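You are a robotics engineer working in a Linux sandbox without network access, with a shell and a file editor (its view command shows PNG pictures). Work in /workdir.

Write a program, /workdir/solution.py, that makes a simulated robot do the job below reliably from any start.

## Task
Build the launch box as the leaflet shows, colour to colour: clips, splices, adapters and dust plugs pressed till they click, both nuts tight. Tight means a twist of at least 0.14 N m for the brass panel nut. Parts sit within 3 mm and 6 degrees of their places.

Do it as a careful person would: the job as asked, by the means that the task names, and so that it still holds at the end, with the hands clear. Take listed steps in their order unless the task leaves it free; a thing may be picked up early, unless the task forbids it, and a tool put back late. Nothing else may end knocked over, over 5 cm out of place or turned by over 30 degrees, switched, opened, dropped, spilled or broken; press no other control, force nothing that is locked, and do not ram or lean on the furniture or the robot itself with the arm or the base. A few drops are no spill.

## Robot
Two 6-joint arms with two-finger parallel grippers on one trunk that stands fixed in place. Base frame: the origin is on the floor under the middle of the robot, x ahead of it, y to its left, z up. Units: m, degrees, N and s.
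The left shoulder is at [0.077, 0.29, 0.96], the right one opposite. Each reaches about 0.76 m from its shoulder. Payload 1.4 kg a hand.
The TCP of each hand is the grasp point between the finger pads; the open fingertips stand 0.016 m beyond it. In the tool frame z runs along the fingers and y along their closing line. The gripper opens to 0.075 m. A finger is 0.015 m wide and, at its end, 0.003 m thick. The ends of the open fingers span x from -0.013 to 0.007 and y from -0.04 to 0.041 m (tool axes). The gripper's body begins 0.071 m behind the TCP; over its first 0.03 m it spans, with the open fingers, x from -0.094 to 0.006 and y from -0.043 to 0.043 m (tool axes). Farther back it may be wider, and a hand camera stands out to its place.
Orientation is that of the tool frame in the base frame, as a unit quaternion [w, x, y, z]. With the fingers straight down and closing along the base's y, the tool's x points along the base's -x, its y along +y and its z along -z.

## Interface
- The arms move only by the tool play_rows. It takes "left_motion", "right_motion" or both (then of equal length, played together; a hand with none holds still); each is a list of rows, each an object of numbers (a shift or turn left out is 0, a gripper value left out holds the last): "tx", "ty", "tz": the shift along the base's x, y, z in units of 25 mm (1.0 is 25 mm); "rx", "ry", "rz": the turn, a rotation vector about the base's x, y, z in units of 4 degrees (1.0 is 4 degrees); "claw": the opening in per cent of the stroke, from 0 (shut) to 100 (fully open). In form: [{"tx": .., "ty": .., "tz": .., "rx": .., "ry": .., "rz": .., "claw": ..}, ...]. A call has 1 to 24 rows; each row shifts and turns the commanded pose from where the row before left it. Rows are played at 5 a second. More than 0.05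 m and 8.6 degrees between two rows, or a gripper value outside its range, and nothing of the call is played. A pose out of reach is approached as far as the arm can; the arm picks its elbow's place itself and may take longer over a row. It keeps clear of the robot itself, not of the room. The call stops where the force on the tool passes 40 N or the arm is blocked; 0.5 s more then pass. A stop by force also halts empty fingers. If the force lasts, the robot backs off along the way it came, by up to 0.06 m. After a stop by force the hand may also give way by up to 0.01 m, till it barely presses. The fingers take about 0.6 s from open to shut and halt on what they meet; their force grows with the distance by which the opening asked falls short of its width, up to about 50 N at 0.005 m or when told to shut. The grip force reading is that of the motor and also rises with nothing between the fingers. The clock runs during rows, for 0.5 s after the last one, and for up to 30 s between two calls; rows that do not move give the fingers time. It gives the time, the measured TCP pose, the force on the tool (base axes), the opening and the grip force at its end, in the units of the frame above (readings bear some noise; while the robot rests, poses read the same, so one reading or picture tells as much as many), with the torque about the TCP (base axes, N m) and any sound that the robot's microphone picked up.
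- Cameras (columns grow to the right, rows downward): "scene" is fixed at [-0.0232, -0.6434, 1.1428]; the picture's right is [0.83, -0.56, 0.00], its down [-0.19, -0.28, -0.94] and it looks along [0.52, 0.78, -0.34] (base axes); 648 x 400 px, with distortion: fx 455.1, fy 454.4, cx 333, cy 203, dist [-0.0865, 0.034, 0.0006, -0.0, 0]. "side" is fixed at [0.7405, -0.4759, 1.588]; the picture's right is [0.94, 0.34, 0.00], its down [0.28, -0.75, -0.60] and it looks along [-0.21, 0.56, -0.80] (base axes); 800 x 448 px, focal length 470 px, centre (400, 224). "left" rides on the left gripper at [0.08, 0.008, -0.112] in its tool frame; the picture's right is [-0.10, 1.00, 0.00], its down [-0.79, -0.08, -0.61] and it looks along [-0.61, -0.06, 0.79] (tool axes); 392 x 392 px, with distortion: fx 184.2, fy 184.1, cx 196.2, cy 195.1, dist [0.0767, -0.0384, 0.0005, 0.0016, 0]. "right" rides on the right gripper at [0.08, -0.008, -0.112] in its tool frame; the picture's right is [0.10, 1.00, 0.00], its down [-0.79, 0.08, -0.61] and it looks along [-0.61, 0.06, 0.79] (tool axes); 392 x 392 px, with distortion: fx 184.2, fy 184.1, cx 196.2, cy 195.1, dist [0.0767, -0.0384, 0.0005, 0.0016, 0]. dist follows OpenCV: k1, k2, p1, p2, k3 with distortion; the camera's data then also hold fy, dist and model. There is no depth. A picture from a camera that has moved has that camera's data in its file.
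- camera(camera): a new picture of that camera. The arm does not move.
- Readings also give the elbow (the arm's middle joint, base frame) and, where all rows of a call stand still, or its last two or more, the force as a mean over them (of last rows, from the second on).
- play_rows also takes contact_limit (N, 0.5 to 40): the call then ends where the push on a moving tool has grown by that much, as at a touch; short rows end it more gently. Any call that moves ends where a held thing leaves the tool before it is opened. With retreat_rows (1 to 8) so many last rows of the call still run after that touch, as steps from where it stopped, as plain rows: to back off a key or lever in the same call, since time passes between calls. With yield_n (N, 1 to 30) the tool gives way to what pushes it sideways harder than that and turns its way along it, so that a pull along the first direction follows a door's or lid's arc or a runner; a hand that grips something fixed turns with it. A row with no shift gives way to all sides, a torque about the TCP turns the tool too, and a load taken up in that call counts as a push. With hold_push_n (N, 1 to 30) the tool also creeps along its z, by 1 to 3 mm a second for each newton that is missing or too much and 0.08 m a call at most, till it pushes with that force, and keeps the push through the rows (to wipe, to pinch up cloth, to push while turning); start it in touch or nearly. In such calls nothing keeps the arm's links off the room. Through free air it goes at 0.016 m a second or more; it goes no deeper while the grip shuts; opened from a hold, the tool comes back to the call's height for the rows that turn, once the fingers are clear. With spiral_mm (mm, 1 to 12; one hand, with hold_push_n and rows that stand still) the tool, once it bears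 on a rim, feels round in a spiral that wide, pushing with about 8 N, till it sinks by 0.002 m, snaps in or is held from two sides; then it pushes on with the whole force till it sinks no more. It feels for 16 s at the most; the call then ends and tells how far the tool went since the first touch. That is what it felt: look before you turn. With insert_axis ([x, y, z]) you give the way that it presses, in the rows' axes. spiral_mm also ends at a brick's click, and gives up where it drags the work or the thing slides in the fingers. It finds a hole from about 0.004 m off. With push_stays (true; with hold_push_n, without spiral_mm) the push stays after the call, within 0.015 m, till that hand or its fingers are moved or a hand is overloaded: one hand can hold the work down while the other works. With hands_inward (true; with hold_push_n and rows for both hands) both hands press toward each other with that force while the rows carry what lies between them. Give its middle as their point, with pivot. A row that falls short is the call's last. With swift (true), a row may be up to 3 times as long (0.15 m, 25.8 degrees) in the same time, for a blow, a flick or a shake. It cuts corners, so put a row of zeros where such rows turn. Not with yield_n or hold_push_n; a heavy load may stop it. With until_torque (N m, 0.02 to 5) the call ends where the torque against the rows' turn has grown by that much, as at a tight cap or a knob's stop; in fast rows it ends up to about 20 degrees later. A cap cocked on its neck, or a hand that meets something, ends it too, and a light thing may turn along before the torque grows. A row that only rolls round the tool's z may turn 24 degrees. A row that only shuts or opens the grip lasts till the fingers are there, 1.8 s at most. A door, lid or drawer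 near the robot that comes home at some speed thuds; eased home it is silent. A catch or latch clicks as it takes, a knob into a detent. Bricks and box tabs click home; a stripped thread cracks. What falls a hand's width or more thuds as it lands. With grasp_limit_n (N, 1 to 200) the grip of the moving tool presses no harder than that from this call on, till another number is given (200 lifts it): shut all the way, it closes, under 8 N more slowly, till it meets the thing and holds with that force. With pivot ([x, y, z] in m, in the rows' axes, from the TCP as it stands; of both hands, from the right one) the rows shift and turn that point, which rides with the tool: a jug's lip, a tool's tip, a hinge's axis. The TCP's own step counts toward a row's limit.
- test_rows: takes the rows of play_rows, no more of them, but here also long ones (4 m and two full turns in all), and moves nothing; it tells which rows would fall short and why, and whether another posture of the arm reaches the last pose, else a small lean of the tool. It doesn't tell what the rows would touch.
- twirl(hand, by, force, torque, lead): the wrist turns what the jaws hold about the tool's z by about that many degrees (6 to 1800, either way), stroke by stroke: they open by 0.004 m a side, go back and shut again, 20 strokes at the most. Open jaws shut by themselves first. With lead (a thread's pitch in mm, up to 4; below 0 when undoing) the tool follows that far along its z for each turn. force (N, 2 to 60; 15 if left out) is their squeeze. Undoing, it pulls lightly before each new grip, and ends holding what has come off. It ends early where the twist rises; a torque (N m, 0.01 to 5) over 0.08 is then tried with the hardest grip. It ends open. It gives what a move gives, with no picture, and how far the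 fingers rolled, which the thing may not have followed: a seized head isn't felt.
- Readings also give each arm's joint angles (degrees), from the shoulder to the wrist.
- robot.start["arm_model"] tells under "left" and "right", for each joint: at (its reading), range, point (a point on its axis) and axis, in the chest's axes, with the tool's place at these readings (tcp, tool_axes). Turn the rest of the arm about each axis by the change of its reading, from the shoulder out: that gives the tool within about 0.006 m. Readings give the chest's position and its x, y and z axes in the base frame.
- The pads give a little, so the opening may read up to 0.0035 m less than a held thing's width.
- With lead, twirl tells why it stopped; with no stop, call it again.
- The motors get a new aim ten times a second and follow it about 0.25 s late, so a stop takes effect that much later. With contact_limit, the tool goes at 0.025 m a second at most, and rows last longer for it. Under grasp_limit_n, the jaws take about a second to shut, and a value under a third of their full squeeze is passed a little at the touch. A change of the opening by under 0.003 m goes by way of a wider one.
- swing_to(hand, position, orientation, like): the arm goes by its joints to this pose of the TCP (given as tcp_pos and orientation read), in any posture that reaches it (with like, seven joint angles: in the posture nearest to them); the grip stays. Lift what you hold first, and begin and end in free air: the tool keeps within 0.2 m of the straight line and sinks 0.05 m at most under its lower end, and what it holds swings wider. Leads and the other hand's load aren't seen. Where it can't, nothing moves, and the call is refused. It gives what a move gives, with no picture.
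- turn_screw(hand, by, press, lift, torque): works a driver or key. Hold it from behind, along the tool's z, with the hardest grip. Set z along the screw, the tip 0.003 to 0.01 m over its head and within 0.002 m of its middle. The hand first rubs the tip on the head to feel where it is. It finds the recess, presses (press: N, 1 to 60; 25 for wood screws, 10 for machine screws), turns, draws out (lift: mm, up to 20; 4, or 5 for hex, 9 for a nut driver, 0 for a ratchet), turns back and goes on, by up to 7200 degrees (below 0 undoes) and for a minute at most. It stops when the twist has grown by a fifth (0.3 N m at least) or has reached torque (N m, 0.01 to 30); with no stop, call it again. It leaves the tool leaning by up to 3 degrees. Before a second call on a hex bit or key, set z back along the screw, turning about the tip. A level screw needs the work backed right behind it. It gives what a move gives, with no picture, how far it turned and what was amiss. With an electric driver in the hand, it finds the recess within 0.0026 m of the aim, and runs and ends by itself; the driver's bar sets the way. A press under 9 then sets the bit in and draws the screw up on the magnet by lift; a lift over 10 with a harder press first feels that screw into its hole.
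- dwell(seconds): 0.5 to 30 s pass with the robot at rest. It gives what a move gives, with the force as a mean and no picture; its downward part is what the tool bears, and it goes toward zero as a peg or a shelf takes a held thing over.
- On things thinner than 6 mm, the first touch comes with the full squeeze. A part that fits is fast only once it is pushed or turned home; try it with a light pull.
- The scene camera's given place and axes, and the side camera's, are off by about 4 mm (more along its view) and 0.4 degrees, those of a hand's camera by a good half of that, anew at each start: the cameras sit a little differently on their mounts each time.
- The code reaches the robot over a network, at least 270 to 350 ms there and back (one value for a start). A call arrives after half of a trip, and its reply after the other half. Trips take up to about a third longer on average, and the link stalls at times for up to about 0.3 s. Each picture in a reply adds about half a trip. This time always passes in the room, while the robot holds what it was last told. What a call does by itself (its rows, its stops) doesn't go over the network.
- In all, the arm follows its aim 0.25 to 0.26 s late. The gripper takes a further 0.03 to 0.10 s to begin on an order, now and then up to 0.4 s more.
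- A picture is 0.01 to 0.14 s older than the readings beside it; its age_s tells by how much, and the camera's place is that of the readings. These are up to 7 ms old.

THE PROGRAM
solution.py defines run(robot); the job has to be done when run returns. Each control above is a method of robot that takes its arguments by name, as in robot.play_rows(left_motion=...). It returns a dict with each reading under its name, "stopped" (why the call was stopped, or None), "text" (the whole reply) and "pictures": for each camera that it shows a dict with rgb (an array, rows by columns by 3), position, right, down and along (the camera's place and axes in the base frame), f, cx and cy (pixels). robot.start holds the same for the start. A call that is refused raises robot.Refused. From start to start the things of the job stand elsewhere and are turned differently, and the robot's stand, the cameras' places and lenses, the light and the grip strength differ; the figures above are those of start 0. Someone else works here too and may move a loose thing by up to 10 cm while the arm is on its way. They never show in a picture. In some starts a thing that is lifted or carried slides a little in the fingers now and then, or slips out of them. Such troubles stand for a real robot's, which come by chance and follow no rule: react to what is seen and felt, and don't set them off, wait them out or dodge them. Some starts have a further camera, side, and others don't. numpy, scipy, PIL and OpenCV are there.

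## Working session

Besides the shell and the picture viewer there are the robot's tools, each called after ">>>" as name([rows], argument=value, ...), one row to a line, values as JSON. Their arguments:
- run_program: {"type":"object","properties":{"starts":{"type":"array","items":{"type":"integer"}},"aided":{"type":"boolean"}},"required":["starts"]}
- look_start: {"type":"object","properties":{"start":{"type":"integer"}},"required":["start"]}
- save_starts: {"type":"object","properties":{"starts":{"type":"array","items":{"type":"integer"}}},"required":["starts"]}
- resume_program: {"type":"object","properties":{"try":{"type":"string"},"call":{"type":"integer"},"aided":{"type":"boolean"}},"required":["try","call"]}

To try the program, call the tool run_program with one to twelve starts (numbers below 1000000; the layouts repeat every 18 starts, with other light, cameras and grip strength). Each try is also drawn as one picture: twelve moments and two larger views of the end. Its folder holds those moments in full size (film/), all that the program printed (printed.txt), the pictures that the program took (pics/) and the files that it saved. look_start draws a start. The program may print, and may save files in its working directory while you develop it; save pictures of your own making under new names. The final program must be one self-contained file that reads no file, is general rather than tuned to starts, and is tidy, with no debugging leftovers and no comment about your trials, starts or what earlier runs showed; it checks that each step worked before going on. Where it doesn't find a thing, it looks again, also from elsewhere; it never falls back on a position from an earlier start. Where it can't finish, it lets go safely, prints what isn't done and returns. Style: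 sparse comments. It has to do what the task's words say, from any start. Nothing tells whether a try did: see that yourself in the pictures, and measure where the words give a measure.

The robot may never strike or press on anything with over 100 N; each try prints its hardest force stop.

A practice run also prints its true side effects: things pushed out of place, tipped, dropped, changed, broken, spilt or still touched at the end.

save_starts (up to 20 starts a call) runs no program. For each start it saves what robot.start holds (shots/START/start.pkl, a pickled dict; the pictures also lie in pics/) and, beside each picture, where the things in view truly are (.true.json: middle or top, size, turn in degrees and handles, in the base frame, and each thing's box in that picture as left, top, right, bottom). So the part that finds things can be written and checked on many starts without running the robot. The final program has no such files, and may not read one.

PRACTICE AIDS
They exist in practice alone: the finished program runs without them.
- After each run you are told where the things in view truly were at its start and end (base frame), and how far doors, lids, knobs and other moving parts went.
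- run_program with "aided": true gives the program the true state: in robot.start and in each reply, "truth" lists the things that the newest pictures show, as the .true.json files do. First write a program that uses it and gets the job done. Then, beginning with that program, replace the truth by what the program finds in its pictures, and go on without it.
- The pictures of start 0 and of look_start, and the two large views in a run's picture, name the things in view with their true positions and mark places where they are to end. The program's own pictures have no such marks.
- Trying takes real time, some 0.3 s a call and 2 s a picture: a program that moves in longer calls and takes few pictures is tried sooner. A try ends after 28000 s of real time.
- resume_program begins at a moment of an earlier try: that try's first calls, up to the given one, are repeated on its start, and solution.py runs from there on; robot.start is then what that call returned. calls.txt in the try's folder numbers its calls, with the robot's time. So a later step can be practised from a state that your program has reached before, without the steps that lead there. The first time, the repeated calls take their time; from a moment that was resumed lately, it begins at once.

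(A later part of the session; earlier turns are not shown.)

```bash
cd /workdir; cat src/e_plan.py; cat tmp/t64.py; cat tmp/ed.py
```

```text
# ---------------------------------------------------------------- where to look from and how to get there

def viewpoints(bench, arm, target, distances, unlike=None):
    """Poses from which the hand camera sees the target clear of the hand, the best first."""
    ahead, options = bearing(target - arm.base), []
    for turn, pitch, gaze, distance in itertools.product(rad([0, -45, 45, -90, 90]), rad(range(-20, 51, 10)),
                                                         rad([2, 16]), distances):
        R = downward(ahead + turn, pitch)
        sight = R @ [-np.sin(gaze), 0, np.cos(gaze)]
        T = pose(R, target - distance * sight - R @ arm.camera[:3, 3])
        q = inverse(arm.side, T)
        angle = np.pi if unlike is None else norm(aligning(sight, unit(target - unlike.T[:3, 3])))
        if slack(q) > 6 and q[2] > rad(34) and T[2, 3] > TABLE + 0.06 and angle > rad(12):
            cost = distance / 0.05 + (np.arccos(-sight[2]) / rad(22)) ** 2 + abs(q - arm.q).max() / rad(100)
            options.append((cost + max(0.0, 28 - np.degrees(angle)) / 2, T))
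    for _, T in sorted(options, key=lambda o: o[0]):
        X = apply(T, hand_points(STROKE))
        if (slack(arm.solve(T)) > 2 and all(clearance(X, t, 0.03) > 0.025 for t in bench.things)
                and bench.in_plain_sight(apply(T, arm.camera[:3, 3]), target, 0.012)):
            yield T


def calibration_poses(arm, target, count, rng):
    """Poses with widely different wrist angles that all show the target."""
    out = []
    for _ in range(20000):
        R = rot(rad(rng.normal(0, 16, 3)) * [1, 1, 0]) @ downward(rng.uniform(-np.pi, np.pi))
        sight = R @ arm.camera[:3, :3] @ unit(np.array([rng.uniform(-0.5, 0.5), rng.uniform(-0.65, -0.25), 1]))
        T = pose(R, target - rng.uniform(0.2, 0.3) * sight - R @ arm.camera[:3, 3])
        q = inverse(arm.side, T)
        if slack(q) > 10 and q[2] > rad(42) and R[2, 2] < -0.75 and 0.86 < T[2, 3] < 0.97 and 0.3 < T[0, 3] < 0.62:
            out.append((q[5], T))
            if len(out) == 5 * count:
                break
    return [T for _, T in sorted(out, key=lambda o: o[0] * np.sign(0.01 - arm.q[5]))[2::5]]


def outline(thing):
    """Points all over a thing's underside, in its own frame."""
    if thing.kind in SHAPE:
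        return thing.form.hull
    x, y = (np.linspace(-s / 2, s / 2, int(s / 0.02) + 2) for s in thing.form.size[:2])
    return np.array(list(itertools.product(x, y, [0.0])))


def route(bench, arm, goal, opening):
    """Joint vectors that lead to the goal over everything on the table."""
    end = arm.solve(goal)
    if slack(end) < 0:
        raise Trouble('a pose is out of reach')
    X = hand_points(opening)[::3]
    if arm.load:
        X = np.r_[X, apply(arm.load.local, outline(arm.load))]

    def line(a, b):
        return list(np.linspace(a, b, int(abs((b - a) / rad([5, 6, 8, 8, 10, 20])).max()) + 2))

    def farthest(path):
        return max(apply(arm.tool_at(q, 0), X)[:, 0].max() for q in path)

    path = line(arm.q, end)
    if farthest(path) > max(0.67, farthest([arm.q, end]) + 0.01):
        via = np.r_[(arm.q[0] + end[0]) / 2, rad([40, 90, 50]), (arm.q[4:] + end[4:]) / 2]
        path = min(path, line(arm.q, via) + line(via, end)[1:], key=farthest)
    lifts = []
    for q in path:
        Y = apply(arm.tool_at(q, 0), X)
        floor = np.full(len(Y), TABLE + (0.11 if bench.case.local is None else 0.05))
        if bench.case.local is not None and not bench.case.held:
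            floor[bench.case.spacing(Y) < 0.035] = TABLE + (0.1 if bench.shut else 0.08)
        lifts.append(max(0.0, (floor + (0.012 if arm.weight else 0) - Y[:, 2]).max()))
    stops = []
    for i, q in enumerate(path):
        lift = max(lifts[max(i - 1, 0):i + 2])
        high = inverse(arm.side, shifted(forward(arm.side, q), UP * lift))
        stops.append(high if slack(high) > 1 else q + FREE[1] * lift / tool_jacobian(arm.side, q)[2, 1])
    return stops + [end]


# ---------------------------------------------------------------- the leaflet's steps

Step = namedtuple('Step', 'name kind hue frame seat')
# How far above its seat a part first meets it, and how far off it may be then (mm).
ENTRY = dict(spool=26.2, clip=7.8, splice=3, panel=8, nut=5.5, adapter=11, plug=7.6)
PLAY = dict(spool=0.9, clip=1.0, splice=1.5, panel=1.0, nut=1.6, adapter=0.7, plug=0.7)
STROKE_START, STROKE_ANGLE, THREAD = rad(-97), rad(205), rad(1530)


def leaflet():
    def at(xy, z):
        return pose(p=np.array([*xy, z]) * MM)

    return ([Step(f'{k} spool', 'spool', CLASS[k], 'case', at(xy, 4)) for k, xy in HUBS.items()]
            + [Step(f'clip on the {k} spool', 'clip', RED, 'case', at(xy, 30.5)) for k, xy in HUBS.items()]
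            + [Step(f'splice {i + 1}', 'splice', PURPLE, 'case', at(xy, 16.5)) for i, xy in enumerate(CRADLES)]
            + [Step('panel', 'panel', None, 'case', at((0, 0), LEDGE))]
            + [Step(f'nut {i + 1}', 'nut', WARM, 'case', at(xy, 52.5)) for i, xy in enumerate(STUDS)]
            + [Step(f'{k} adapter', 'adapter', CLASS[k], 'panel', at(xy, -9)) for k, xy in PORTS.items()]
            + [Step(f'{k} dust plug', 'plug', CLASS[k], 'panel', at(xy, 9)) for k, xy in PORTS.items()])


STEPS = leaflet()
PANEL_STEP = next(s for s in STEPS if s.kind == 'panel')


# ---------------------------------------------------------------- grasps and places

# Where the fingertips go (mm), the axis along which they close (None: any), width, length and a cost.
Hold = namedtuple('Hold', 'point axis width length cost')
HOLDS = dict(
    spool=[Hold((0, 0, 16), None, 56, 0, 0)],
    clip=[Hold((0, 0, 3), None, 23.7, 0, 0)],
    nut=[Hold((0, 0, 8), None, 21.2, 0, 0)],
    splice=[Hold((x, 0, 2), 1, 6.1, 25, abs(x) / 3) for x in (0, -9, 9)] + [Hold((0, 0, 1.5), 0, 37.8, 6, 3)],
    adapter=[Hold((0, 0, 16), 1, 11.2, 13, 0), Hold((0, 0, 16), 0, 13.1, 11, 1)],
    plug=[Hold((0, 0, 12), 1, 5.7, 11, 0), Hold((0, 0, 12), 0, 11.3, 6, 1.5)],
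    panel=[Hold((0, 14, 12), 1, 13.3, 0, 0), Hold((0, 14, 16), 0, 65, 0, 2)],
    case=[Hold((0, y, 32), 1, 3, 0, 0) for y in (-66.5, 66.5)] + [Hold((x, 14, 32), 0, 3, 0, 1) for x in (-101.5, 101.5)])
LYING_HOLD = dict(spool=13, clip=6, nut=12, splice=3, adapter=21, plug=16)
Grasp = namedtuple('Grasp', 'cost tool grip opening width blocker')
Move = namedtuple('Move', 'cost arm grasp goal')


def hand_at(point, yaw, pitch, roll=0.0):
    """The tool's pose that has the pads over a point and their lowest corner level with it."""
    R = downward(yaw, pitch) @ rot_z(roll)
    T = pose(R, point - R @ [np.interp(pitch, rad([-25, 0, 20, 55]), [-5, -1, 2, 11]) * MM, 0, TIP])
    return shifted(T, UP * (point[2] - apply(T, [[-5 * MM, 0, TIP], [6 * MM, 0, TIP]])[:, 2].min()))


def lowness(tool):
    """A cost for the nearness of the hand's body and camera to the table."""
    height = (BODY @ tool[2, :3]).min() + tool[2, 3] - TABLE
    return 4 * max(0.0, 1 - height / 0.012) ** 2 if height > MM else np.inf


def crowding(things, tool, opening):
    """A cost for the hand's nearness to things, and the loose part that is in its way."""
    fingers, body = np.split(apply(tool, hand_points(opening)), [len(FINGER_PAIR)])
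    cost, blocker = 0.0 if fingers[:, 2].min() > TABLE + 0.5 * MM else np.inf, None
    for thing in things:
        over = np.maximum(thing.spacing(body), body[:, 2] - thing.hull[:, 2].max()).min()
        room = min(clearance(fingers, thing, 8 * MM), over - 2 * MM)
        cost += 6 * (1 - max(room, 0) / (8 * MM)) ** 2
        if room < 0.5 * MM:
            if thing.on or thing.kind not in SHAPE:
                return np.inf, None
            cost, blocker = cost + 20, thing
    return cost, blocker


def attitudes(thing, distance, square):
    """The pitches and rolls of the hand to try, each with how far short of the hold it may stop."""
    if square and thing.kind in SHAPE:
        return [(0.0, 0.0, 0.0)]
    if distance < 0.66:
        pitches = [0, 10, 20, 28, 36, 43, 48, 53] + [-20, -30, -38] * int(tilt_of(thing.T) > rad(20))
        return itertools.product(rad(pitches), [0.0], [0.0])
    rolls = [0, -18, 18, -35, 35] if thing.kind in SHAPE else [0]
    return itertools.product(rad([40, 45, 49, 52, 54, 56, 58, 60, 62]), rad(rolls), np.arange(4) * 3 * MM)


def grasps(bench, arm, thing, count, square=False):
    """The cheapest ways to pick a thing up. Square ones close on its faces, a part's with an upright hand."""
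    T, small, tilt, options = thing.T, thing.kind in SHAPE, tilt_of(thing.T), []
    for hold in HOLDS[thing.kind][:1 if square and small else None]:
        perched = thing.kind == 'splice' and not thing.grounded
        point, skews = apply(T, np.array(hold.point) * MM), rad([0, -15, 15, -30, 30] if small and not square else [0])
        if tilt > rad(20):
            point = apply(T, np.array([hold.point[0], 0, LYING_HOLD[thing.kind]]) * MM)
            point[2] = max(point[2] - 4 * MM, TABLE + thing.lift + 1.5 * MM)
        point, out = point - UP * 2.5 * MM * perched, (point - arm.base) * [1, 1, 0]
        if hold.axis is not None:
            axes = [T[:3, hold.axis]]
        elif np.sin(tilt) > 0.3:
            axes = [unit(np.cross(UP, T[:3, 2]))]
        else:
            axes, skews = [rot_z(bearing(out) + a)[:, 1] for a in rad(range(0, 180, 15))], [0]
        for axis, side, skew in itertools.product(axes, (-1, 1), skews):
            yaw = bearing(axis) - side * np.pi / 2 + skew
            if norm(out) > 0.66 and abs(wrap(yaw - bearing(out))) > rad(50) or norm(out) > 0.76:
                continue
            for pitch, roll, short in attitudes(thing, norm(out), square):
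                tool = hand_at(point - short * unit(out), yaw, pitch, roll)
                turn = aligning(side * axis, tool[:3, 1])
                cost = hold.cost + 15 * (perched and hold.axis == 1) + (norm(turn) / rad(15)) ** 2 + (pitch / rad(35)) ** 2 + arm.strain(tool) + lowness(tool)
                cost += (short / MM / (2.7 if small else 5)) ** 2 + 5 * sum(apart(tool, F, 8 * MM, 25) < 1 for F in thing.failed)
                if cost < np.inf and norm(turn) < rad(42):
                    span = (hold.width + hold.length * np.sin(norm(turn))) * MM
                    options.append((cost, tool, inv(tool) @ turned(T, turn, point), span, hold.width * MM))
    others = [t for t in bench.things if t is not thing and (t.kind != 'tray' or thing.lift < 3 * MM)]
    found = []
    for cost, tool, grip, span, width in sorted(options, key=lambda o: o[0])[:3 * count]:
        cost += 8 * (small and not bench.in_plain_sight(apply(tool, arm.camera[:3, 3]), thing.centre, 8 * MM))
        for opening, extra in ((min(span + 0.016, STROKE), 0), (min(span + 0.009, STROKE), 2)):
            near, blocker = crowding(others, tool, opening)
            if near < np.inf and clearance(apply(tool, hand_points(opening)), thing, MM) > 0.5 * MM:
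                found.append(Grasp(cost + near + extra, tool, grip, opening, width, blocker))
            if near < 2:
                break
    return sorted(found, key=lambda g: g.cost)[:count]


def pinched(part, tool, grip):
    """A part's pose once the fingers have turned and drawn it into line."""
    T, closing = part.T, tool[:3, 1]
    turn = aligning(T[:3, :3] @ grip[1, :3], closing)
    if not part.form.lathed or norm(turn) > rad(10):
        T = turned(T, turn, apply(tool, [0, 0, TIP]))
    return shifted(T, closing * (closing @ (tool @ grip - T)[:3, 3]))


def seating(bench, arm, step, grip, width):
    """The cost of the best way round for a part in its seat, and that pose in the seat's frame."""
    F, thing = getattr(bench, step.frame).T, FORM[step.kind]
    turns = [0] if step.kind == 'panel' else range(0, 360, 10 if thing.lathed else 180)
    fitted = [t for t in bench.frames + bench.on_show() if not t.held and t.kind != step.kind or t.on is bench.panel]
    options = []
    for seat in (step.seat @ pose(rot_z(rad(a))) for a in turns):
        tool = F @ seat @ inv(grip)
        cost = arm.strain(tool) + arm.strain(shifted(tool, UP * (ENTRY[step.kind] * MM + 0.03)))
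        if cost < np.inf:
            roll = inverse(arm.side, inv(arm.trunk()) @ tool)[5] - arm.rig.x[5]
            if step.kind == 'nut':
                cost = ((roll - STROKE_START) / rad(5)) ** 2
            else:
                cost += 2 * np.exp(-(roll / rad(35)) ** 2) + norm((apply(tool, arm.camera[:3, 3]) - F[:3, 3])[:2]) / 0.06
            options.append((cost, seat, tool))
    best = np.inf, None
    for cost, seat, tool in sorted(options, key=lambda o: o[0]):
        if cost < best[0]:
            best = min(best, (cost + crowding(fitted, tool, width + 8 * MM)[0], seat), key=lambda o: o[0])
    return best


def direct(bench, arm, thing, step):
    """The best grasp with which the thing can go straight into its seat, or None."""
    if thing.kind in SHAPE and (tilt_of(thing.T) > rad(6) or thing.lift > 3 * MM or not thing.grounded):
        return None
    options = grasps(bench, arm, thing, 1 if thing.kind in SHAPE else 20, square=True)
    options = [g._replace(cost=g.cost + seating(bench, arm, step, g.grip, g.width)[0]) for g in options
               if -g.tool[2, 2] > np.cos(rad(40))]
    return min((g for g in options if g.cost < np.inf), key=lambda g: g.cost, default=None)


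def places(bench, thing, rng, aside):
    """Random places for a thing, as x, y and yaw, with their costs; those of a part are for its middle."""
    base, small, count = shoulder('left'), thing.kind in SHAPE, 4000
    radius, ahead, yaw = rng.uniform([0.33, rad(-65), -np.pi], [0.62, rad(45), np.pi], (count, 3)).T
    if thing is bench.case:
        radius, ahead = rng.uniform([0.37, rad(-35)], [0.44, rad(35)], (count, 2)).T
        yaw = ahead + rng.choice([-0.5, 0.5], count) * np.pi + rng.normal(0, rad(15), count)
    xy = base[:2] + radius[:, None] * np.c_[np.cos(ahead), np.sin(ahead)]

    def laid_out(X):
        Z = (xy @ [1, 1j])[:, None] + np.exp(1j * yaw)[:, None] * (X[:, :2] @ [1, 1j])
        return np.dstack([Z.real, Z.imag, np.full(Z.shape, TABLE)])

    X, girth = (laid_out(np.zeros((1, 3))), thing.girth) if small else (laid_out(outline(thing)), 0.0)
    cost = np.where(bench.from_edge(X).min(1) < girth + (0.035 if small else 0.012), np.inf, 0.0)
    for other in bench.things + bench.reserved:
        if other is not thing and not other.on:
            room = other.spacing(X).min(1) - girth
            movable = not small and (other.kind in SHAPE or other is bench.panel)
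            cost += np.where(room > 0.015, 0, (12 if other is bench.panel else 3) if movable else np.inf)
            cost += np.clip(1 - room / (0.055 if other is bench.case else 0.04), 0, 1) ** 2 * (5 if small else 1.5)
    if thing is bench.case:
        seats = np.array([s.seat[:3, 3] for s in STEPS])
        reach = norm((laid_out(seats) - base)[..., :2], axis=2)
        cost += np.exp((reach.max(1) - 0.445) / 0.008) + np.exp((0.345 - reach.min(1)) / 0.008)
        cost += np.clip(0.22 - xy[:, 1], 0, None) / 0.04
    elif small:
        cost += np.where(radius < 0.45, ((radius - 0.39) / 0.06) ** 2, 8 + 30 * (radius - 0.45))
        cost += 3 * (aside & (xy[:, 1] < 0.35))
    else:
        cost += ((radius - 0.48) / 0.1) ** 2
    order = np.argsort(cost)[:min(np.isfinite(cost).sum(), 1200)]
    return np.c_[xy, yaw][order], cost[order]


def levelled(tool):
    """The tool turned so that its closing line is level."""
    return turned(tool, aligning(tool[:3, 1], unit(tool[:3, 1] * [1, 1, 0])), tool[:3, 3])


def tiltings(thing, tool, grip):
    """Turns about the closing line that are worth making before a thing is set down, each with a cost."""
    T, axis = tool @ grip, tool[:3, 1]
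    lean = np.arctan2(np.cross(UP, T[:3, 2]) @ axis, T[2, 2])
    if abs(T[:3, 2] @ axis) > 0.5:
        return [(0.0, 30)]
    if abs(lean) < rad(20):
        return [(-lean, 0)]
    foot = abs(np.cross(axis, T[:3, 2]) @ T[:3, :3])[:2] @ thing.form.half[0, :2]
    tipping = min(np.arctan2(foot, thing.form.middle[2]), rad(40))
    out = [(np.sign(lean) * share * tipping - lean, 5 * share ** 2) for share in (0, 0.3, 0.6)]
    return out + [(-np.sign(lean) * rad(75), 15) if abs(lean) > rad(135) else (0.0, 15)]


def prospect(bench, worker, thing, goal):
    """A cost for what remains to be done with a thing once it stands at the goal."""
    kept = thing.local, thing.on, thing.grounded
    thing.local, thing.on, thing.grounded = goal, None, True
    if thing.kind in SHAPE:
        thing.local = flat(goal[0, 3], goal[1, 3], yaw_of(goal))
        cost = min([8.0] + [0.5 * g.cost for g in grasps(bench, worker, thing, 1, square=True)])
    else:
        grasp = bench.panel.local is not None and not bench.shut and direct(bench, worker, bench.panel, PANEL_STEP)
        cost = min(0.3 * grasp.cost if grasp else np.inf, 5 if thing is bench.case else 14)
    thing.local, thing.on, thing.grounded = kept
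    return cost


def transfer(bench, worker, holds, thing, rng, aside=False):
    """The best Move for a thing, by a random search over holds (an arm and a grasp) and places."""
    spots, costs = places(bench, thing, rng, aside)
    ways = sorted(((g.cost + extra, arm, g, rot(level[:3, 1] * turn) @ (level @ g.grip)[:3, :3], extra < 10)
                   for arm, g in holds for level in [levelled(g.tool)] for turn, extra in tiltings(thing, level, g.grip)),
                  key=lambda w: w[0])
    others = [t for t in bench.things if t is not thing and (thing.kind in SHAPE or t.kind not in SHAPE)]
    best, looks = Move(np.inf, None, None, None), 0
    for u, v in rng.random((4000 if ways and len(spots) else 0, 2)):
        cost, arm, grasp, R, upright = ways[int(len(ways) * u ** 1.5)]
        i = int(len(spots) * v ** 2.5)
        cost += costs[i] * (1 if upright else 0.2)
        if cost >= best.cost or looks > 40:
            continue
        R = rot_z(spots[i, 2] - bearing(R[:, 0] if upright else R[:, 2])) @ R
        goal = pose(R, np.r_[spots[i, :2] - (R @ thing.form.middle)[:2], TABLE - (thing.form.hull @ R[2]).min()])
        drop = max(0.0, TABLE + 1.1 * MM - apply(goal @ inv(grasp.grip), hand_points(grasp.width + 0.012))[:, 2].min())
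        goal = shifted(goal, UP * drop)
        tool = goal @ inv(grasp.grip)
        cost += arm.strain(tool) + lowness(tool) + drop / MM
        if not upright:
            home = arm.base - goal[:3, 3]
            cost += (wrap(spots[i, 2] - bearing(home)) / rad(30)) ** 2 + ((norm(home[:2]) - 0.46) / 0.06) ** 2
        if cost < best.cost:
            cost += arm.strain(shifted(tool, UP * 0.04)) + crowding(others, tool, grasp.width + 0.012)[0]
        if cost < best.cost and upright:
            cost, looks = cost + prospect(bench, worker, thing, goal), looks + 1
        if cost < best.cost:
            best = Move(cost, arm, grasp, goal)
    if best.arm is None:
        raise Trouble(f'no way to move the {thing.kind}')
    return best


def next_offset(tried, play):
    """The offset most likely to find a hole that was missed at those tried (mm)."""
    grid = np.mgrid[-3:3.1:0.25, -3:3.1:0.25].reshape(2, -1).T
    belief = (1 + norm(grid, axis=1) ** 2 / 2) ** -2.5
    for miss in tried:
        belief *= 1 - 0.9 * np.exp(-(norm(grid - miss, axis=1) / play) ** 4)
    return grid[np.argmax(np.exp(-(norm(grid[:, None] - grid, axis=2) / play) ** 2) @ belief)]
from replay import *
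D=pickle.load(open('/tmp/splices.pkl','rb')); out=[]
for run,i,t,ls in D:
    sc=[scene(l) for l in ls]; b=sc[0][0]; views=[s[1] for s in sc]
    c=np.array(t['centre']); b.parts=[p for p in b.parts if not(p.hue==PURPLE and norm(p.centre-c)<.03)]
    part=Thing('splice',PURPLE,pose(p=c)); b.parts.append(part); blobs=[b.blob_of(v,part) for v in views]
    if None in blobs: continue
    X=triangulate(blobs,c[2],.003); shape=SHAPE['splice']; patches=[b.patch(v,part,X,shape.radius+3*MM) for v in views]; res=[]
    fit=lambda T:fit_part(shape,patches,T,FREE[[0,1,2,5]],np.repeat([.01,.5],3)[[0,1,2,5]],4)
    full=rad(np.arange(0,360,22.5))
    for R in [np.eye(3)]+shape.sides()+[rot_x(np.pi)]:
        trials=[pose(rot_z(a)@R,X-rot_z(a)@R@shape.middle) for a in full[:8]]
        T=min(trials,key=lambda T:sum(np.sum(p.misfit(shape,T)**2) for p in patches))
        T,cost=fit(T)
        if abs(R[2,2])<.5: 
            T2,c2=fit(turned(T,UP*np.pi,apply(T,shape.middle))); res.append(min(cost,c2)); other=max(cost,c2)
        else: res.append(cost)
    print(run,i,'tilt',t['tilt'],'up %.3f'%res[0],'side %.2f'%(res[1]/res[0]),'wrongside %.2f'%(other/res[0]),'over %.2f'%(res[2]/res[0]))
def sub(f,a,b):
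    f='/workdir/'+f; s=open(f).read(); assert s.count(a)==1,(f,s.count(a),a); open(f,'w').write(s.replace(a,b))
def cut(f,a,b,new):
    "replace from the start of a up to (not including) b"
    f='/workdir/'+f; s=open(f).read(); assert s.count(a)==1,(f,s.count(a),a); i=s.index(a); j=s.index(b,i+len(a)) if b else len(s); open(f,'w').write(s[:i]+new+s[j:])
A,B,C,D,E,G='src/a_geom.py src/b_vision.py src/c_arm.py src/d_world.py src/e_plan.py src/g_job.py'.split()
```

```bash
cd /workdir; sed -n 1,330p src/g_job.py
```

```text
# ---------------------------------------------------------------- the job

NEWTONS = dict(case=6.0, panel=2.0)
CLOSE_UP, OVERVIEW = (0.18, 0.22, 0.27, 0.32), (0.28, 0.32)
POISE = 7 * MM
TIGHT = 0.18
FINE = dict(joints=(0, 3, 4, 5), later=(1,))


def tolerances(shift, tilt, yaw):
    return 1 / np.r_[[shift * MM] * 3, rad([tilt, tilt, yaw])]


class Job:
    """The left arm fits all parts; the right one brings those that lie out of its reach."""

    def __init__(self, robot):
        self.rig, self.bench = Rig(), Bench()
        self.left, self.right = Arm(robot, 'left', self.rig), Arm(robot, 'right', self.rig)
        self.active, self.unsure = None, False
        self.todo, self.fitted = list(STEPS), {}
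        self.rng = np.random.default_rng(0)

    # ------------------------------------------------------------ moving about and looking

    def park(self, arm):
        rest = READY - FREE[0] * SIGN[arm.side] * rad(50)
        arm.sweep(route(self.bench, arm, arm.tool_at(rest, 0), STROKE), STROKE)

    def travel(self, arm, goal, opening=None):
        if self.active is not arm:
            self.park(self.left if arm is self.right else self.right)
            self.active = arm
        stops = route(self.bench, arm, goal, max(arm.width, opening or 0))
        sag = (arm.lag - arm.stiction)[:, 0]
        arm.sweep([q + sag for q in stops], opening, 0.03 if arm.load else 0.045)

    def look_at(self, arm, target, distances=CLOSE_UP, unlike=None):
        for T in viewpoints(self.bench, arm, target, distances, unlike):
            self.travel(arm, T, STROKE)
            return arm.look()
        return None

    def arms_for(self, X):
        return sorted((self.left, self.right), key=lambda a: norm(X - a.base) - 0.1 * (a is self.left and norm(X - a.base) < 0.62))

    def scan(self, arm):
        """Views that between them show the arm's side of the table twice."""
        X = CELLS[::4, ::4].reshape(-1, 3)
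        X = X[(abs(X[:, 0] - 0.52) < 0.23) & (abs(X[:, 1] - 0.13) < 0.55) & (SIGN[arm.side] * (X[:, 1] - 0.04) < 0)]
        need, near = np.full(len(X), 2), np.exp(-(norm(X[:, None] - X, axis=2) / 0.1) ** 2)
        for _ in range(14):
            gain = (need > 0) * (near @ np.maximum(need, 0))
            if gain.max() < 5:
                return
            target = X[np.argmax(gain * self.rng.uniform(0.8, 1, len(X)) / (0.5 + norm(X - arm.tool[:3, 3], axis=1)))]
            view = self.look_at(arm, target, OVERVIEW)
            need[norm(X - target, axis=1) < 0.03] = 0
            if view:
                yield view
                eye, view.hidden = view.T[:3, 3], grown(view.hand, 10)
                need -= view.shows(view.pixel(X), 12) & (norm(X - eye, axis=1) < 0.38) & self.bench.open_to(eye, X, 0.02)

    def calibrate(self, arm, count):
        views, taken = [], 0
        for _ in range(3):
            for T in calibration_poses(arm, self.bench.case.centre, max(count - taken, 2), self.rng):
                self.travel(arm, T, STROKE)
                views.append(arm.look())
                taken += self.bench.calibrate(views[-1])
            if taken >= count - 1:
                return views
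        raise Trouble(f'the {arm.side} hand does not see the case well')

    def survey(self):
        bench, views = self.bench, []
        for arm in (self.left, self.right):
            for view in self.scan(arm):
                bench.calibrate(view)
                views.append(view)
            if bench.case.local is not None:
                views += self.calibrate(arm, 7)
        if len(bench.frames) < 2:
            raise Trouble('the case or the panel is not to be seen')
        for view in views:
            view.arm.locate(view)
        for frame in bench.frames:
            frame.put(self.rig.place(frame.kind))
        bench.chart(views)
        for view in views:
            bench.notice(view)

    def search(self):
        """Looks over the whole table again, pausing after each view."""
        self.bench.strays = []
        for arm in sorted((self.left, self.right), key=lambda a: a is not self.active):
            for view in self.scan(arm):
                for frame in self.bench.frames[1 if self.bench.shut else 0:]:
                    self.bench.track(view, frame, least=200)
                self.bench.notice(view)
                yield view

    def locate(self, frame):
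        """Takes a good look at case or panel; returns its pose as seen."""
        tried = np.full(3, np.inf)
        for _ in itertools.chain([None], self.search(), self.search()):
            if norm(frame.centre - tried) > 0.01:
                arm, view, tried = self.arms_for(frame.centre)[0], None, frame.centre
                for _ in range(3):
                    view = self.look_at(arm, frame.centre + UP * frame.form.size[2] / 2, (0.22, 0.27, 0.32), view)
                    T = view and self.bench.track(view, frame)
                    if T is not None:
                        self.bench.notice(view)
                        return T
        raise Trouble(f'the {frame.kind} is not to be seen')

    def inspect(self, part):
        """Takes two close looks at a part and its neighbours; forgets it if it is not there."""
        bench, centre = self.bench, part.centre
        for arm in self.arms_for(centre):
            first = self.look_at(arm, centre)
            second = first and self.look_at(arm, centre, unlike=first)
            if second:
                for view in (first, second):
                    bench.notice(view)
                if part in bench.parts and bench.identify(part, [first, second]):
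                    for other in bench.loose:
                        if not other.known and other.spacing(part.centre) < part.girth + 0.035:
                            bench.identify(other, [first, second])
                    return True
                break
        if part in bench.parts:
            bench.parts.remove(part)
            if second and bench.blob_of(second, part):
                bench.strays.append((part.hue, centre))
        return False

    def find(self, step):
        bench = self.bench
        if step.kind == 'panel':
            self.locate(bench.panel)
            return bench.panel
        for searches in range(3):
            for _ in self.search() if searches else [None]:
                for _ in range(8):
                    likely = [p for p in bench.loose if p.hue == step.hue and p.doubt(step.kind) < 4 + 2 * searches]
                    if not likely:
                        break
                    part = min(likely, key=lambda p: p.doubt(step.kind) + 3 * norm(p.centre - self.left.base))
                    if self.inspect(part) and part.kind == step.kind:
                        return part
            for part in bench.loose:
                part.known &= part.hue != step.hue or not searches
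        raise Trouble(f'no loose {step.kind} of that colour is to be seen')

    # ------------------------------------------------------------ picking and placing

    def line_up(self, arm, goal):
        if arm.q[2] < rad(80):
            arm.relax()
        arm.settle(goal, weight=tolerances(0.7, 1.5, 2), tolerance=1.3, tries=3, **FINE)

    def lower(self, arm, goal):
        """From poised to the goal; returns how far above it the hand has stayed."""
        self.line_up(arm, goal)
        for most in (0.03, 8 * MM, 4 * MM):
            height = arm.tool[2, 3] - goal[2, 3]
            if height < -1.5 * MM or 0.9 * MM < height < most:
                arm.dip(height - 0.2 * MM)
        return arm.tool[2, 3] - goal[2, 3]

    def land(self, arm, goal):
        """From poised to a goal at which hand or load should meet the table; tells whether it was felt."""
        self.line_up(arm, goal)
        return arm.touch_down([np.clip(arm.tool[2, 3] - goal[2, 3], 0, 0.02) + 2 * MM, 3.5 * MM])

    def poise(self, arm, goal, grip=np.eye(4)):
        """Brings the hand to where a dip ends at the goal."""
        above = arm.above(goal @ inv(grip), POISE)
        arm.glide(above)
        arm.settle(above @ grip, grip, tolerances(3, 4, 6), tries=3)

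    def sight(self, arm, thing):
        """Corrects a thing's pose by a new look, which must show it about where it was."""
        before, view = thing.T, arm.look()
        if thing.kind in SHAPE:
            hidden = not self.bench.in_plain_sight(view.T[:3, 3], thing.centre, 4 * MM)
            seen = hidden or self.bench.correct(view, thing) or view.steepness(thing.centre) < 0.22
        else:
            seen = self.bench.track(view, thing, least=60) is not None
        if not seen or apart(before, thing.T, 0.012, 15) > 1:
            self.bench.notice(view)
            raise Trouble(f'the {thing.kind} is not where it was')

    def rise(self, arm, height=0.035):
        goal = shifted(arm.tool, UP * min(height, TABLE + 0.13 - arm.tool[2, 3]))
        if goal[2, 3] - arm.tool[2, 3] > 5 * MM:
            arm.glide(goal, free_air=False)
        if goal[2, 3] - arm.tool[2, 3] > 0.012:
            arm.dip(arm.tool[2, 3] - goal[2, 3])
        arm.clear = True

    def approach(self, arm, thing, tool, opening):
        """Poises the hand over a thing, looking twice on the way; returns the tool's pose, corrected."""
        relative, tips = inv(thing.T) @ tool, apply(tool, [[0, y * opening / 2, TIP] for y in (-1, 0, 1)])
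        near = [t for t in self.bench.things if t is thing or t.spacing(tips).min() < 0.018]
        over = max(t.hull[:, 2].max() for t in near) + 0.018 - tips[1, 2]
        hover = shifted(tool, UP * over)
        self.travel(arm, hover if arm.strain(hover) < np.inf else arm.above(tool, over), opening)
        self.sight(arm, thing)
        goal = arm.within_reach(thing.T @ relative)
        if abs(gap(arm.tool, goal)[:3] @ goal[:3, 1]) > 2.5 * MM or len(near) > 1:
            arm.glide(shifted(goal, UP * over))
        self.poise(arm, goal)
        self.sight(arm, thing)
        return arm.within_reach(thing.T @ relative)

    def close_on(self, arm, thing, grasp):
        goal = self.approach(arm, thing, grasp.tool, grasp.opening)
        thing.failed.append(grasp.tool)
        tips = apply(goal, hand_points(grasp.opening)[:len(FINGER_PAIR)])[:, 2].min() - TABLE - thing.lift
        if thing.grounded and tips < 2.5 * MM:
            landed = self.land(arm, shifted(goal, -UP * tips))
            stay = arm.tool[2, 3] - goal[2, 3]
        else:
            landed, stay = False, self.lower(arm, goal)
        if stay > 3.5 * MM:
            raise Trouble(f'the fingers do not get down beside the {thing.kind}')
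        if landed:
            thing.put(shifted(thing.T, UP * (stay + tips)))
        else:
            arm.settle(goal, weight=tolerances(1.5, 90, 4), tries=1, joints=(0, 5))
            arm.relax()
        arm.grip(0, grasp_limit_n=35 if thing.kind in SHAPE else 200)
        widths = [hold.width * MM for hold in HOLDS[thing.kind] if hold.width * MM < grasp.opening]
        if not max(0.5 * min(widths), min(widths) - 6 * MM) < arm.width < max(widths) + 4 * MM:
            raise Trouble(f'the fingers have missed the {thing.kind}')
        thing.failed = []

    def take(self, arm, thing, grasp):
        self.close_on(arm, thing, grasp)
        view = arm.look()
        if thing.kind in SHAPE:
            thing.put(pinched(thing, arm.tool, grasp.grip))
            if view.steepness(thing.centre) > 0.3:
                self.bench.correct(view, thing)
        else:
            self.bench.track(view, thing, least=60, search=False)
        thing.origin, thing.local, thing.on = thing.T, inv(arm.tool) @ thing.T, arm
        thing.taken = self.in_hand(view, thing) if thing.kind in SHAPE else None
        arm.load, arm.weight, arm.held_width = thing, NEWTONS.get(thing.kind, 0.0), arm.width
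        self.rise(arm)
        self.feel(arm)

    def feel(self, arm):
        if arm.width < 0.5 * arm.held_width:
            raise Trouble(f'the {arm.load.kind} has slipped out')

    def let_go(self, arm, by):
        arm.relax()
        arm.grip(min(arm.width + by, STROKE))
        self.rise(arm)

    def release(self, arm, on=None, local=None):
        """Opens the hand and lifts it off; the load stays where it is, or in its seat on a frame."""
        thing = arm.load
        thing.local, thing.on = thing.T if on is None else local, on
        arm.load, arm.weight = None, 0.0
        self.let_go(arm, 0.008 if on else 0.012)

    def in_hand(self, view, part):
        """The held part's pose in the tool's frame as the view has it, or None."""
        kept = part.local
        seen = self.bench.refit(view, part, rise=3, turns=[] if part.form.lathed else [view.tool[:3, 1]])
        found, part.local = part.local, kept
        return found if seen else None

    def follow(self, view, part):
        """Allows for a held part's sliding in the fingers; tells whether it still sits well in them."""
        now, middle = self.in_hand(view, part), pose(p=part.form.middle)
        if now is None or part.taken is None:
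            return now is not None
        before = part.taken
        if apart(before @ middle, now @ middle, 1.8 * MM, 9) > 1:
            part.local, part.taken = now @ inv(before) @ part.local, now
        return apart(before @ middle, now @ middle, 5 * MM, 14) < 1

    def set_down(self, arm, goal):
        bench, thing = self.bench, arm.load
        tool = goal @ inv(thing.local)
        self.travel(arm, shifted(tool, UP * 0.04))
        self.feel(arm)
        bench.notice(arm.look())
        footprint = apply(goal, outline(thing))
        if any(t.spacing(footprint).min() < 4 * MM for t in bench.loose):
            raise Trouble(f'the place for the {thing.kind} is not free')
        tool = shifted(tool, UP * (TABLE - apply(tool, np.r_[apply(thing.local, thing.form.hull), FINGER_PAIR, BODY])[:, 2].min()))
        arm.glide(arm.above(tool, POISE), free_air=not arm.weight)
        if arm.weight:
            arm.weight = 0.0
            arm.glide(tool, free_air=False)
        self.land(arm, tool)
        self.release(arm)
        thing.put(flat(*thing.T[:2, 3], yaw_of(thing.T)) if tilt_of(thing.T) < rad(25) else shifted(thing.T, -UP * thing.lift))

    def make_way(self, thing, grasp):
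        """Moves a part that lies on the thing or hinders the grasp; tells whether there was one."""
        riders = [p for p in self.bench.loose if p is not thing and p.known and p.lift > thing.lift + 4 * MM
                  and clearance(p.centre[None] - UP * (p.centre[2] - TABLE - p.lift), thing, 0.01) < 6 * MM]
        other = riders[0] if riders else grasp.blocker
        if other and self.inspect(other):
            self.shift(other, aside=True, patient=False)
        return other is not None

    def shift(self, thing, aside=False, patient=True):
        """Sets a thing down where the left arm can work with it; a patient shift first clears the way."""
        bench = self.bench
        holds = [(arm, g) for arm in (self.left, self.right) for g in grasps(bench, arm, thing, 40)]
        move = transfer(bench, self.left, holds, thing, self.rng, aside)
        if patient and self.make_way(thing, move.grasp):
            return
        if thing.kind not in SHAPE:
            relative = inv(thing.T) @ move.grasp.tool
            self.clear(Thing('place', T=move.goal, form=thing.form), thing)
            move = move._replace(grasp=move.grasp._replace(tool=thing.T @ relative))
        self.take(move.arm, thing, move.grasp)
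        self.set_down(move.arm, move.goal)
        if thing.kind not in SHAPE and apply(self.locate(thing), outline(thing))[:, 2].max() > TABLE + 8 * MM:
            with bench.keeping_off(Thing('place', T=thing.T, form=thing.form)) as place:
                self.shift(thing)
```

```bash
cd /workdir; sed -n 331,650p src/g_job.py
```

```text
            bench.notice(self.look_at(self.left, place.centre, OVERVIEW) or self.left.look())

    def clear(self, place, owner):
        bench = self.bench
        with bench.keeping_off(place):
            for _ in range(12):
                blocking = [t for t in bench.loose + [bench.panel] if t is not owner and not t.on
                            and place.spacing(apply(t.T, outline(t))).min() < 0.012]
                if not blocking:
                    return
                if blocking[0] is bench.panel:
                    self.locate(bench.panel)
                if blocking[0] is bench.panel or self.inspect(blocking[0]):
                    self.shift(blocking[0], aside=True)
        raise Trouble(f'no place can be cleared for the {owner.kind}')

    def slide_case(self):
        """Slides the shut case back within reach by the panel's handle."""
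        bench, arm, case = self.bench, self.left, self.bench.case
        spots, costs = places(bench, case, self.rng, False)
        costs += norm(spots[:, :2] - case.T[:2, 3], axis=1) / 0.01 + abs(wrap(spots[:, 2] - yaw_of(case.T))) / rad(5)
        goal = flat(*spots[costs.argmin()])
        self.clear(Thing('place', T=goal, form=CASE), case)
        self.locate(case)
        options = [(g.cost + arm.strain(goal @ inv(case.T) @ g.tool), g) for g in grasps(bench, arm, bench.panel, 20, True)]
        if not options:
            raise Trouble('the handle is out of reach')
        self.close_on(arm, bench.panel, min(options, key=lambda o: o[0])[1])
        grip = inv(arm.tool) @ case.T
        aim = goal @ inv(grip)
        for _ in range(6):
            arm.glide(aim, 0.005, False)
            miss = (goal - arm.tool @ grip)[:3, 3] * [1, 1, 0]
            if norm(miss) < 5 * MM:
                break
            aim = shifted(aim, miss * min(1.0, 0.015 / norm(miss)))
        case.put(flat(*(arm.tool @ grip)[:2, 3], yaw_of(arm.tool @ grip)))
        self.let_go(arm, 0.012)

    def case_at_hand(self):
        seats = apply(self.bench.case.T, [s.seat[:3, 3] for s in self.todo])
        reach = norm((seats - self.left.base)[:, :2], axis=1)
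        return abs(reach - 0.395).max() < (0.085 if self.bench.shut else 0.07)

    def bring_case(self):
        bench = self.bench
        self.locate(bench.case)
        for _ in range(4):
            if self.case_at_hand():
                return
            if bench.shut:
                self.slide_case()
            else:
                self.shift(bench.case)
            self.locate(bench.case)
        raise Trouble('the case does not get within reach')

    def prepare(self):
        """Brings the case to hand and calibrates the left arm there."""
        self.bring_case()
        for frame in self.bench.frames:
            self.rig.reset(frame.kind, frame.T)
        for view in self.calibrate(self.left, 5):
            self.bench.notice(view)

    def fetch(self, step):
        """Gets the step's part into the left hand, held so that it can go into its seat."""
        bench, arm = self.bench, self.left
        for _ in range(9):
            thing = self.find(step)
            grasp = direct(bench, arm, thing, step)
            if grasp is None:
                self.shift(thing)
            elif not self.make_way(thing, grasp):
                if thing is bench.panel:
                    self.travel(arm, shifted(bench.case.T @ step.seat @ inv(grasp.grip), UP * 0.035), STROKE)
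                    self.seat_frame(bench.case)
                return self.take(arm, thing, grasp)
        raise Trouble(f'the {step.kind} does not get within reach')

    # ------------------------------------------------------------ fitting

    def seat_frame(self, frame, view=None):
        """The pose of case or panel as the left hand sees it from where it is."""
        arm = self.left
        if arm.load is self.bench.panel:
            M, score, _ = self.bench.spot(view or arm.look(), arm.load, [3 * MM] * 3 + [rad(3)] * 3, 60, False)
            if score < 0.58:
                raise Trouble('the panel has moved in the fingers')
            arm.load.local = arm.mount() @ M
            return frame.T
        before = frame.T
        F = self.bench.track(view or arm.look(), frame, least=60)
        if F is None or apart(before, F, 0.02, 12) > 1:
            raise Trouble(f'the {frame.kind} is not where it was')
        return F

    def fit(self, step):
        """Feels for the seat with light touches, guided by the camera, and sends the part home."""
        arm, frame = self.left, getattr(self.bench, step.frame)
        thing, entry = arm.load, ENTRY[step.kind] * MM
        seat = seating(self.bench, arm, step, thing.local, arm.width)[1]
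        if seat is None:
            raise Trouble(f'the seat of the {step.kind} is out of reach')
        mouth = shifted(seat, UP * entry)
        over = max(0.02, TABLE + 0.064 - (frame.T @ mouth)[2, 3])
        self.travel(arm, shifted(frame.T @ mouth, UP * over) @ inv(thing.local))
        self.feel(arm)
        view = arm.look()
        if thing.kind in SHAPE and not self.follow(view, thing):
            raise Trouble(f'the {step.kind} has moved in the fingers')
        F = self.seat_frame(frame, view)
        if over > 0.025:
            arm.glide(shifted(F @ mouth, UP * over) @ inv(thing.local))
        weight = tolerances(0.35, *((1.0, 0.25) if thing.kind == 'panel' else (1.3, 15 if thing.form.lathed else 1.2)))
        touches, poised, arm.clicked = [], False, False
        for attempt in range(14):
            tried = [(T @ thing.local - mouth)[:2, 3] / MM for T in touches]
            aim = shifted(mouth, np.r_[next_offset(tried, PLAY[step.kind]), 0] * MM)
            if not poised:
                self.poise(arm, F @ aim, thing.local)
            # The first joint has much backlash, so a turn of it is checked by another look.
            for _ in range(3):
                F, before = self.seat_frame(frame), arm.q[0]
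                arm.settle(F @ aim, thing.local, weight, 1.0, 4, **FINE)
                if abs(arm.q[0] - before) < rad(0.06) or arm.weight:
                    break
            arm.dip(thing.T[2, 3] - (F @ aim)[2, 3] + (0.012 if arm.weight else 0.007), thing.local)
            view = arm.look()
            F = self.seat_frame(frame, view)
            touches.append(inv(F) @ arm.tool)
            sunk = (mouth - touches[-1] @ thing.local)[2, 3]
            self.touched(step, aim, mouth, touches, sunk)
            if self.send_home(step, F @ seat, sunk, attempt):
                return self.leave(step, seat)
            self.feel(arm)
            if step.kind == 'panel' and self.bench.sight_stud(view, rad(0.45) * (attempt % 7) * (-1) ** attempt):
                F, touches = frame.T, []
            poised = self.back_off(F @ mouth)
            if abs(sunk) < 2.5 * MM and not attempt and step.kind not in ('splice', 'panel'):
                ray = unit(thing.local[:3, 3] - arm.camera[:3, 3])
                thing.local = shifted(thing.local, -0.7 * sunk * ray / ray[2])
        raise Trouble(f'the {step.kind} does not go in')

    def leave(self, step, seat):
        arm, thing, clicked = self.left, self.left.load, self.left.clicked
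        self.release(arm, getattr(self.bench, step.frame), shifted(seat, UP * ENTRY['nut'] * MM * (step.kind == 'nut')))
        if clicked and not arm.clicked:
            thing.local, thing.on = thing.T, None
            raise Trouble(f'the {step.kind} has popped out again')
        self.fitted[step.name] = thing

    def touched(self, *a):
        pass

    def back_off(self, mouth):
        """Lifts the part off its seat; tells whether it is still poised over it."""
        arm = self.left
        for _ in range(3):
            height = arm.load.T[2, 3] - mouth[2, 3]
            if height < 3.5 * MM:
                arm.dip(height - 0.8 * POISE, arm.load.local)
        return norm(arm.correction(mouth, arm.load.local, tolerances(1, 1, 90), (), (1,))[1] / [4 * MM, 4 * MM, 1, 0.04, 0.04, 9]) < 1

    def holds_fast(self):
        """Tries the held part with a light pull."""
        arm = self.left
        arm.relax()
        before = arm.tool[2, 3]
        arm.dip(-6 * MM, arm.load.local)
        fast = arm.tool[2, 3] - before < 2.5 * MM
        if fast:
            arm.relax()
        return fast

    def send_home(self, step, seat, sunk, attempt):
        arm, thing = self.left, self.left.load

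        def short():
            return thing.T[2, 3] - seat[2, 3]

        if step.kind == 'nut':
            start = shifted(arm.tool, -UP * 4 * MM)
            axis = thing.T[:3, 3]
            arm.roll(start, -STROKE_ANGLE, axis)
            if self.holds_fast():
                return True
            arm.roll(shifted(turned(start, -UP * STROKE_ANGLE, axis), UP * 0.014), STROKE_ANGLE, axis)
            return False
        if step.kind in ('spool', 'panel'):
            if sunk > 2.5 * MM:
                arm.weight = 0.0
                arm.glide(shifted(arm.tool, -UP * short()), free_air=False)
                arm.weight = NEWTONS.get(step.kind, 0.0)
            return short() < (2 * MM if step.kind == 'panel' else 0.012)
        if sunk > 2 * MM or step.kind in ('clip', 'splice') and (attempt < 4 or sunk > MM):
            for force in (15, 25):
                if not arm.clicked and (force == 15 or short() < 0.6 * ENTRY[step.kind] * MM + MM):
                    arm.push(force)
        arm.relax()
        return arm.clicked

    def tighten(self, step):
        """Runs a started nut down in long strokes and, once it resists, proves its twist in short ones."""
        arm, nut = self.left, self.fitted[step.name]
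        idle, firm = [0.085], 0

        def start_at(F, yaw):
            return hand_at((F @ nut.local)[:3, 3] + UP * 8 * MM, yaw, 0)

        def off_start(yaw):
            q = arm.solve(start_at(self.bench.case.T, yaw))
            return np.inf if q is None else abs(q[5] - STROKE_START)

        yaw = min(rad(range(0, 360, 3)), key=off_start)
        self.travel(arm, shifted(start_at(self.bench.case.T, yaw), UP * 0.025), 0.036)
        self.poise(arm, start_at(self.seat_frame(self.bench.case), yaw))
        for _ in range(24):
            F = self.seat_frame(self.bench.case)
            start, axis = start_at(F, yaw), (F @ nut.local)[:3, 3]
            arm.settle(start, weight=tolerances(1.2, 2, 10), tries=2)
            arm.relax()
            arm.grip(0, grasp_limit_n=28 + 3 * firm)
            if arm.width < 0.016:
                self.bench.parts.remove(self.fitted.pop(step.name))
                raise Trouble('the nut has come off its stud')
            before = arm.q[5]
            reply = arm.roll(start, -rad(40) if firm else -STROKE_ANGLE, axis, until_torque=0.6 if firm else 0.28)
            angle, torque = arm.q[5] - before, reply['left_torque'][2]
            self.stroked(nut, angle, reply)
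            nut.turned += angle
            nut.local = shifted(step.seat, UP * ENTRY['nut'] * MM * max(0.0, 1 - nut.turned / THREAD))
            resistance = torque - np.median(idle)
            if firm and resistance > TIGHT or firm == 5:
                return self.let_go(arm, 0.015)
            firm = firm + 1 if reply['stopped'] or resistance > 0.09 else 0
            idle += [torque] * (not firm)
            arm.relax()
            arm.grip(0.036)
            arm.roll(turned(start, -UP * angle, axis), angle, axis, pace=0.12, swift=True)
        raise Trouble('the nut does not get tight')

    def stroked(self, *a):
        pass

    def check_panel(self):
        bench, view = self.bench, self.left.look()
        M, score, _ = bench.spot(view, bench.panel, [5 * MM] * 3 + [rad(3)] * 3, 60, False)
        T = view.T @ M
        if score > 0.58 and apply(T, outline(bench.panel))[:, 2].max() > TABLE + (LEDGE + 4) * MM:
            bench.panel.on, bench.panel.local = None, flat(*T[:2, 3], yaw_of(T), T[2, 3])
            del self.fitted[PANEL_STEP.name]
            raise Trouble('the panel is not down on its ledges')

    # ------------------------------------------------------------ the whole

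    def do(self, step):
        if self.unsure or not self.case_at_hand():
            self.bring_case()
        if step.name not in self.fitted:
            self.fetch(step)
            self.fit(step)
        if step.kind == 'panel':
            self.check_panel()
        if step.kind == 'nut':
            self.tighten(step)

    def recover(self):
        """Frees both hands, setting down what they hold."""
        for arm in (self.left, self.right):
            thing = arm.load
            if thing:
                arm.grip(0)
                if arm.width < 0.5 * arm.held_width:
                    thing.local, thing.on = flat(*thing.T[:2, 3], yaw_of(thing.T)), None
                    arm.load, arm.weight = None, 0.0
                else:
                    self.rise(arm)
                    goal, grasp = thing.origin, Grasp(0, arm.tool, thing.local, arm.width + 0.012, arm.width, None)
                    with contextlib.suppress(Trouble):
                        goal = transfer(self.bench, self.left, [(arm, grasp)], thing, self.rng).goal
                    self.set_down(arm, goal)
            if arm.tool[2, 3] < TABLE + 0.11 and not arm.clear:
                self.let_go(arm, max(0.008, 0.02 - arm.width))

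    def persist(self, action, *arguments):
        for tries_left in range(7, -1, -1):
            try:
                self.recover()
                action(*arguments)
                self.unsure = False
                return
            except Trouble as trouble:
                self.unsure = True
                print(f'Trying again: {trouble}.' if tries_left else f'Giving up: {trouble}.')
                if not tries_left:
                    raise

    def withdraw(self):
        for arm in (self.left, self.right):
            self.park(arm)

    def build(self):
        try:
            self.persist(self.survey)
            self.persist(self.prepare)
            while self.todo:
                self.persist(self.do, self.todo[0])
                self.todo.pop(0)
        except Trouble:
            print('Not done:', ', '.join(step.name for step in self.todo))
        with contextlib.suppress(Trouble):
            self.persist(self.withdraw)


def run(robot):
    Job(robot).build()
```

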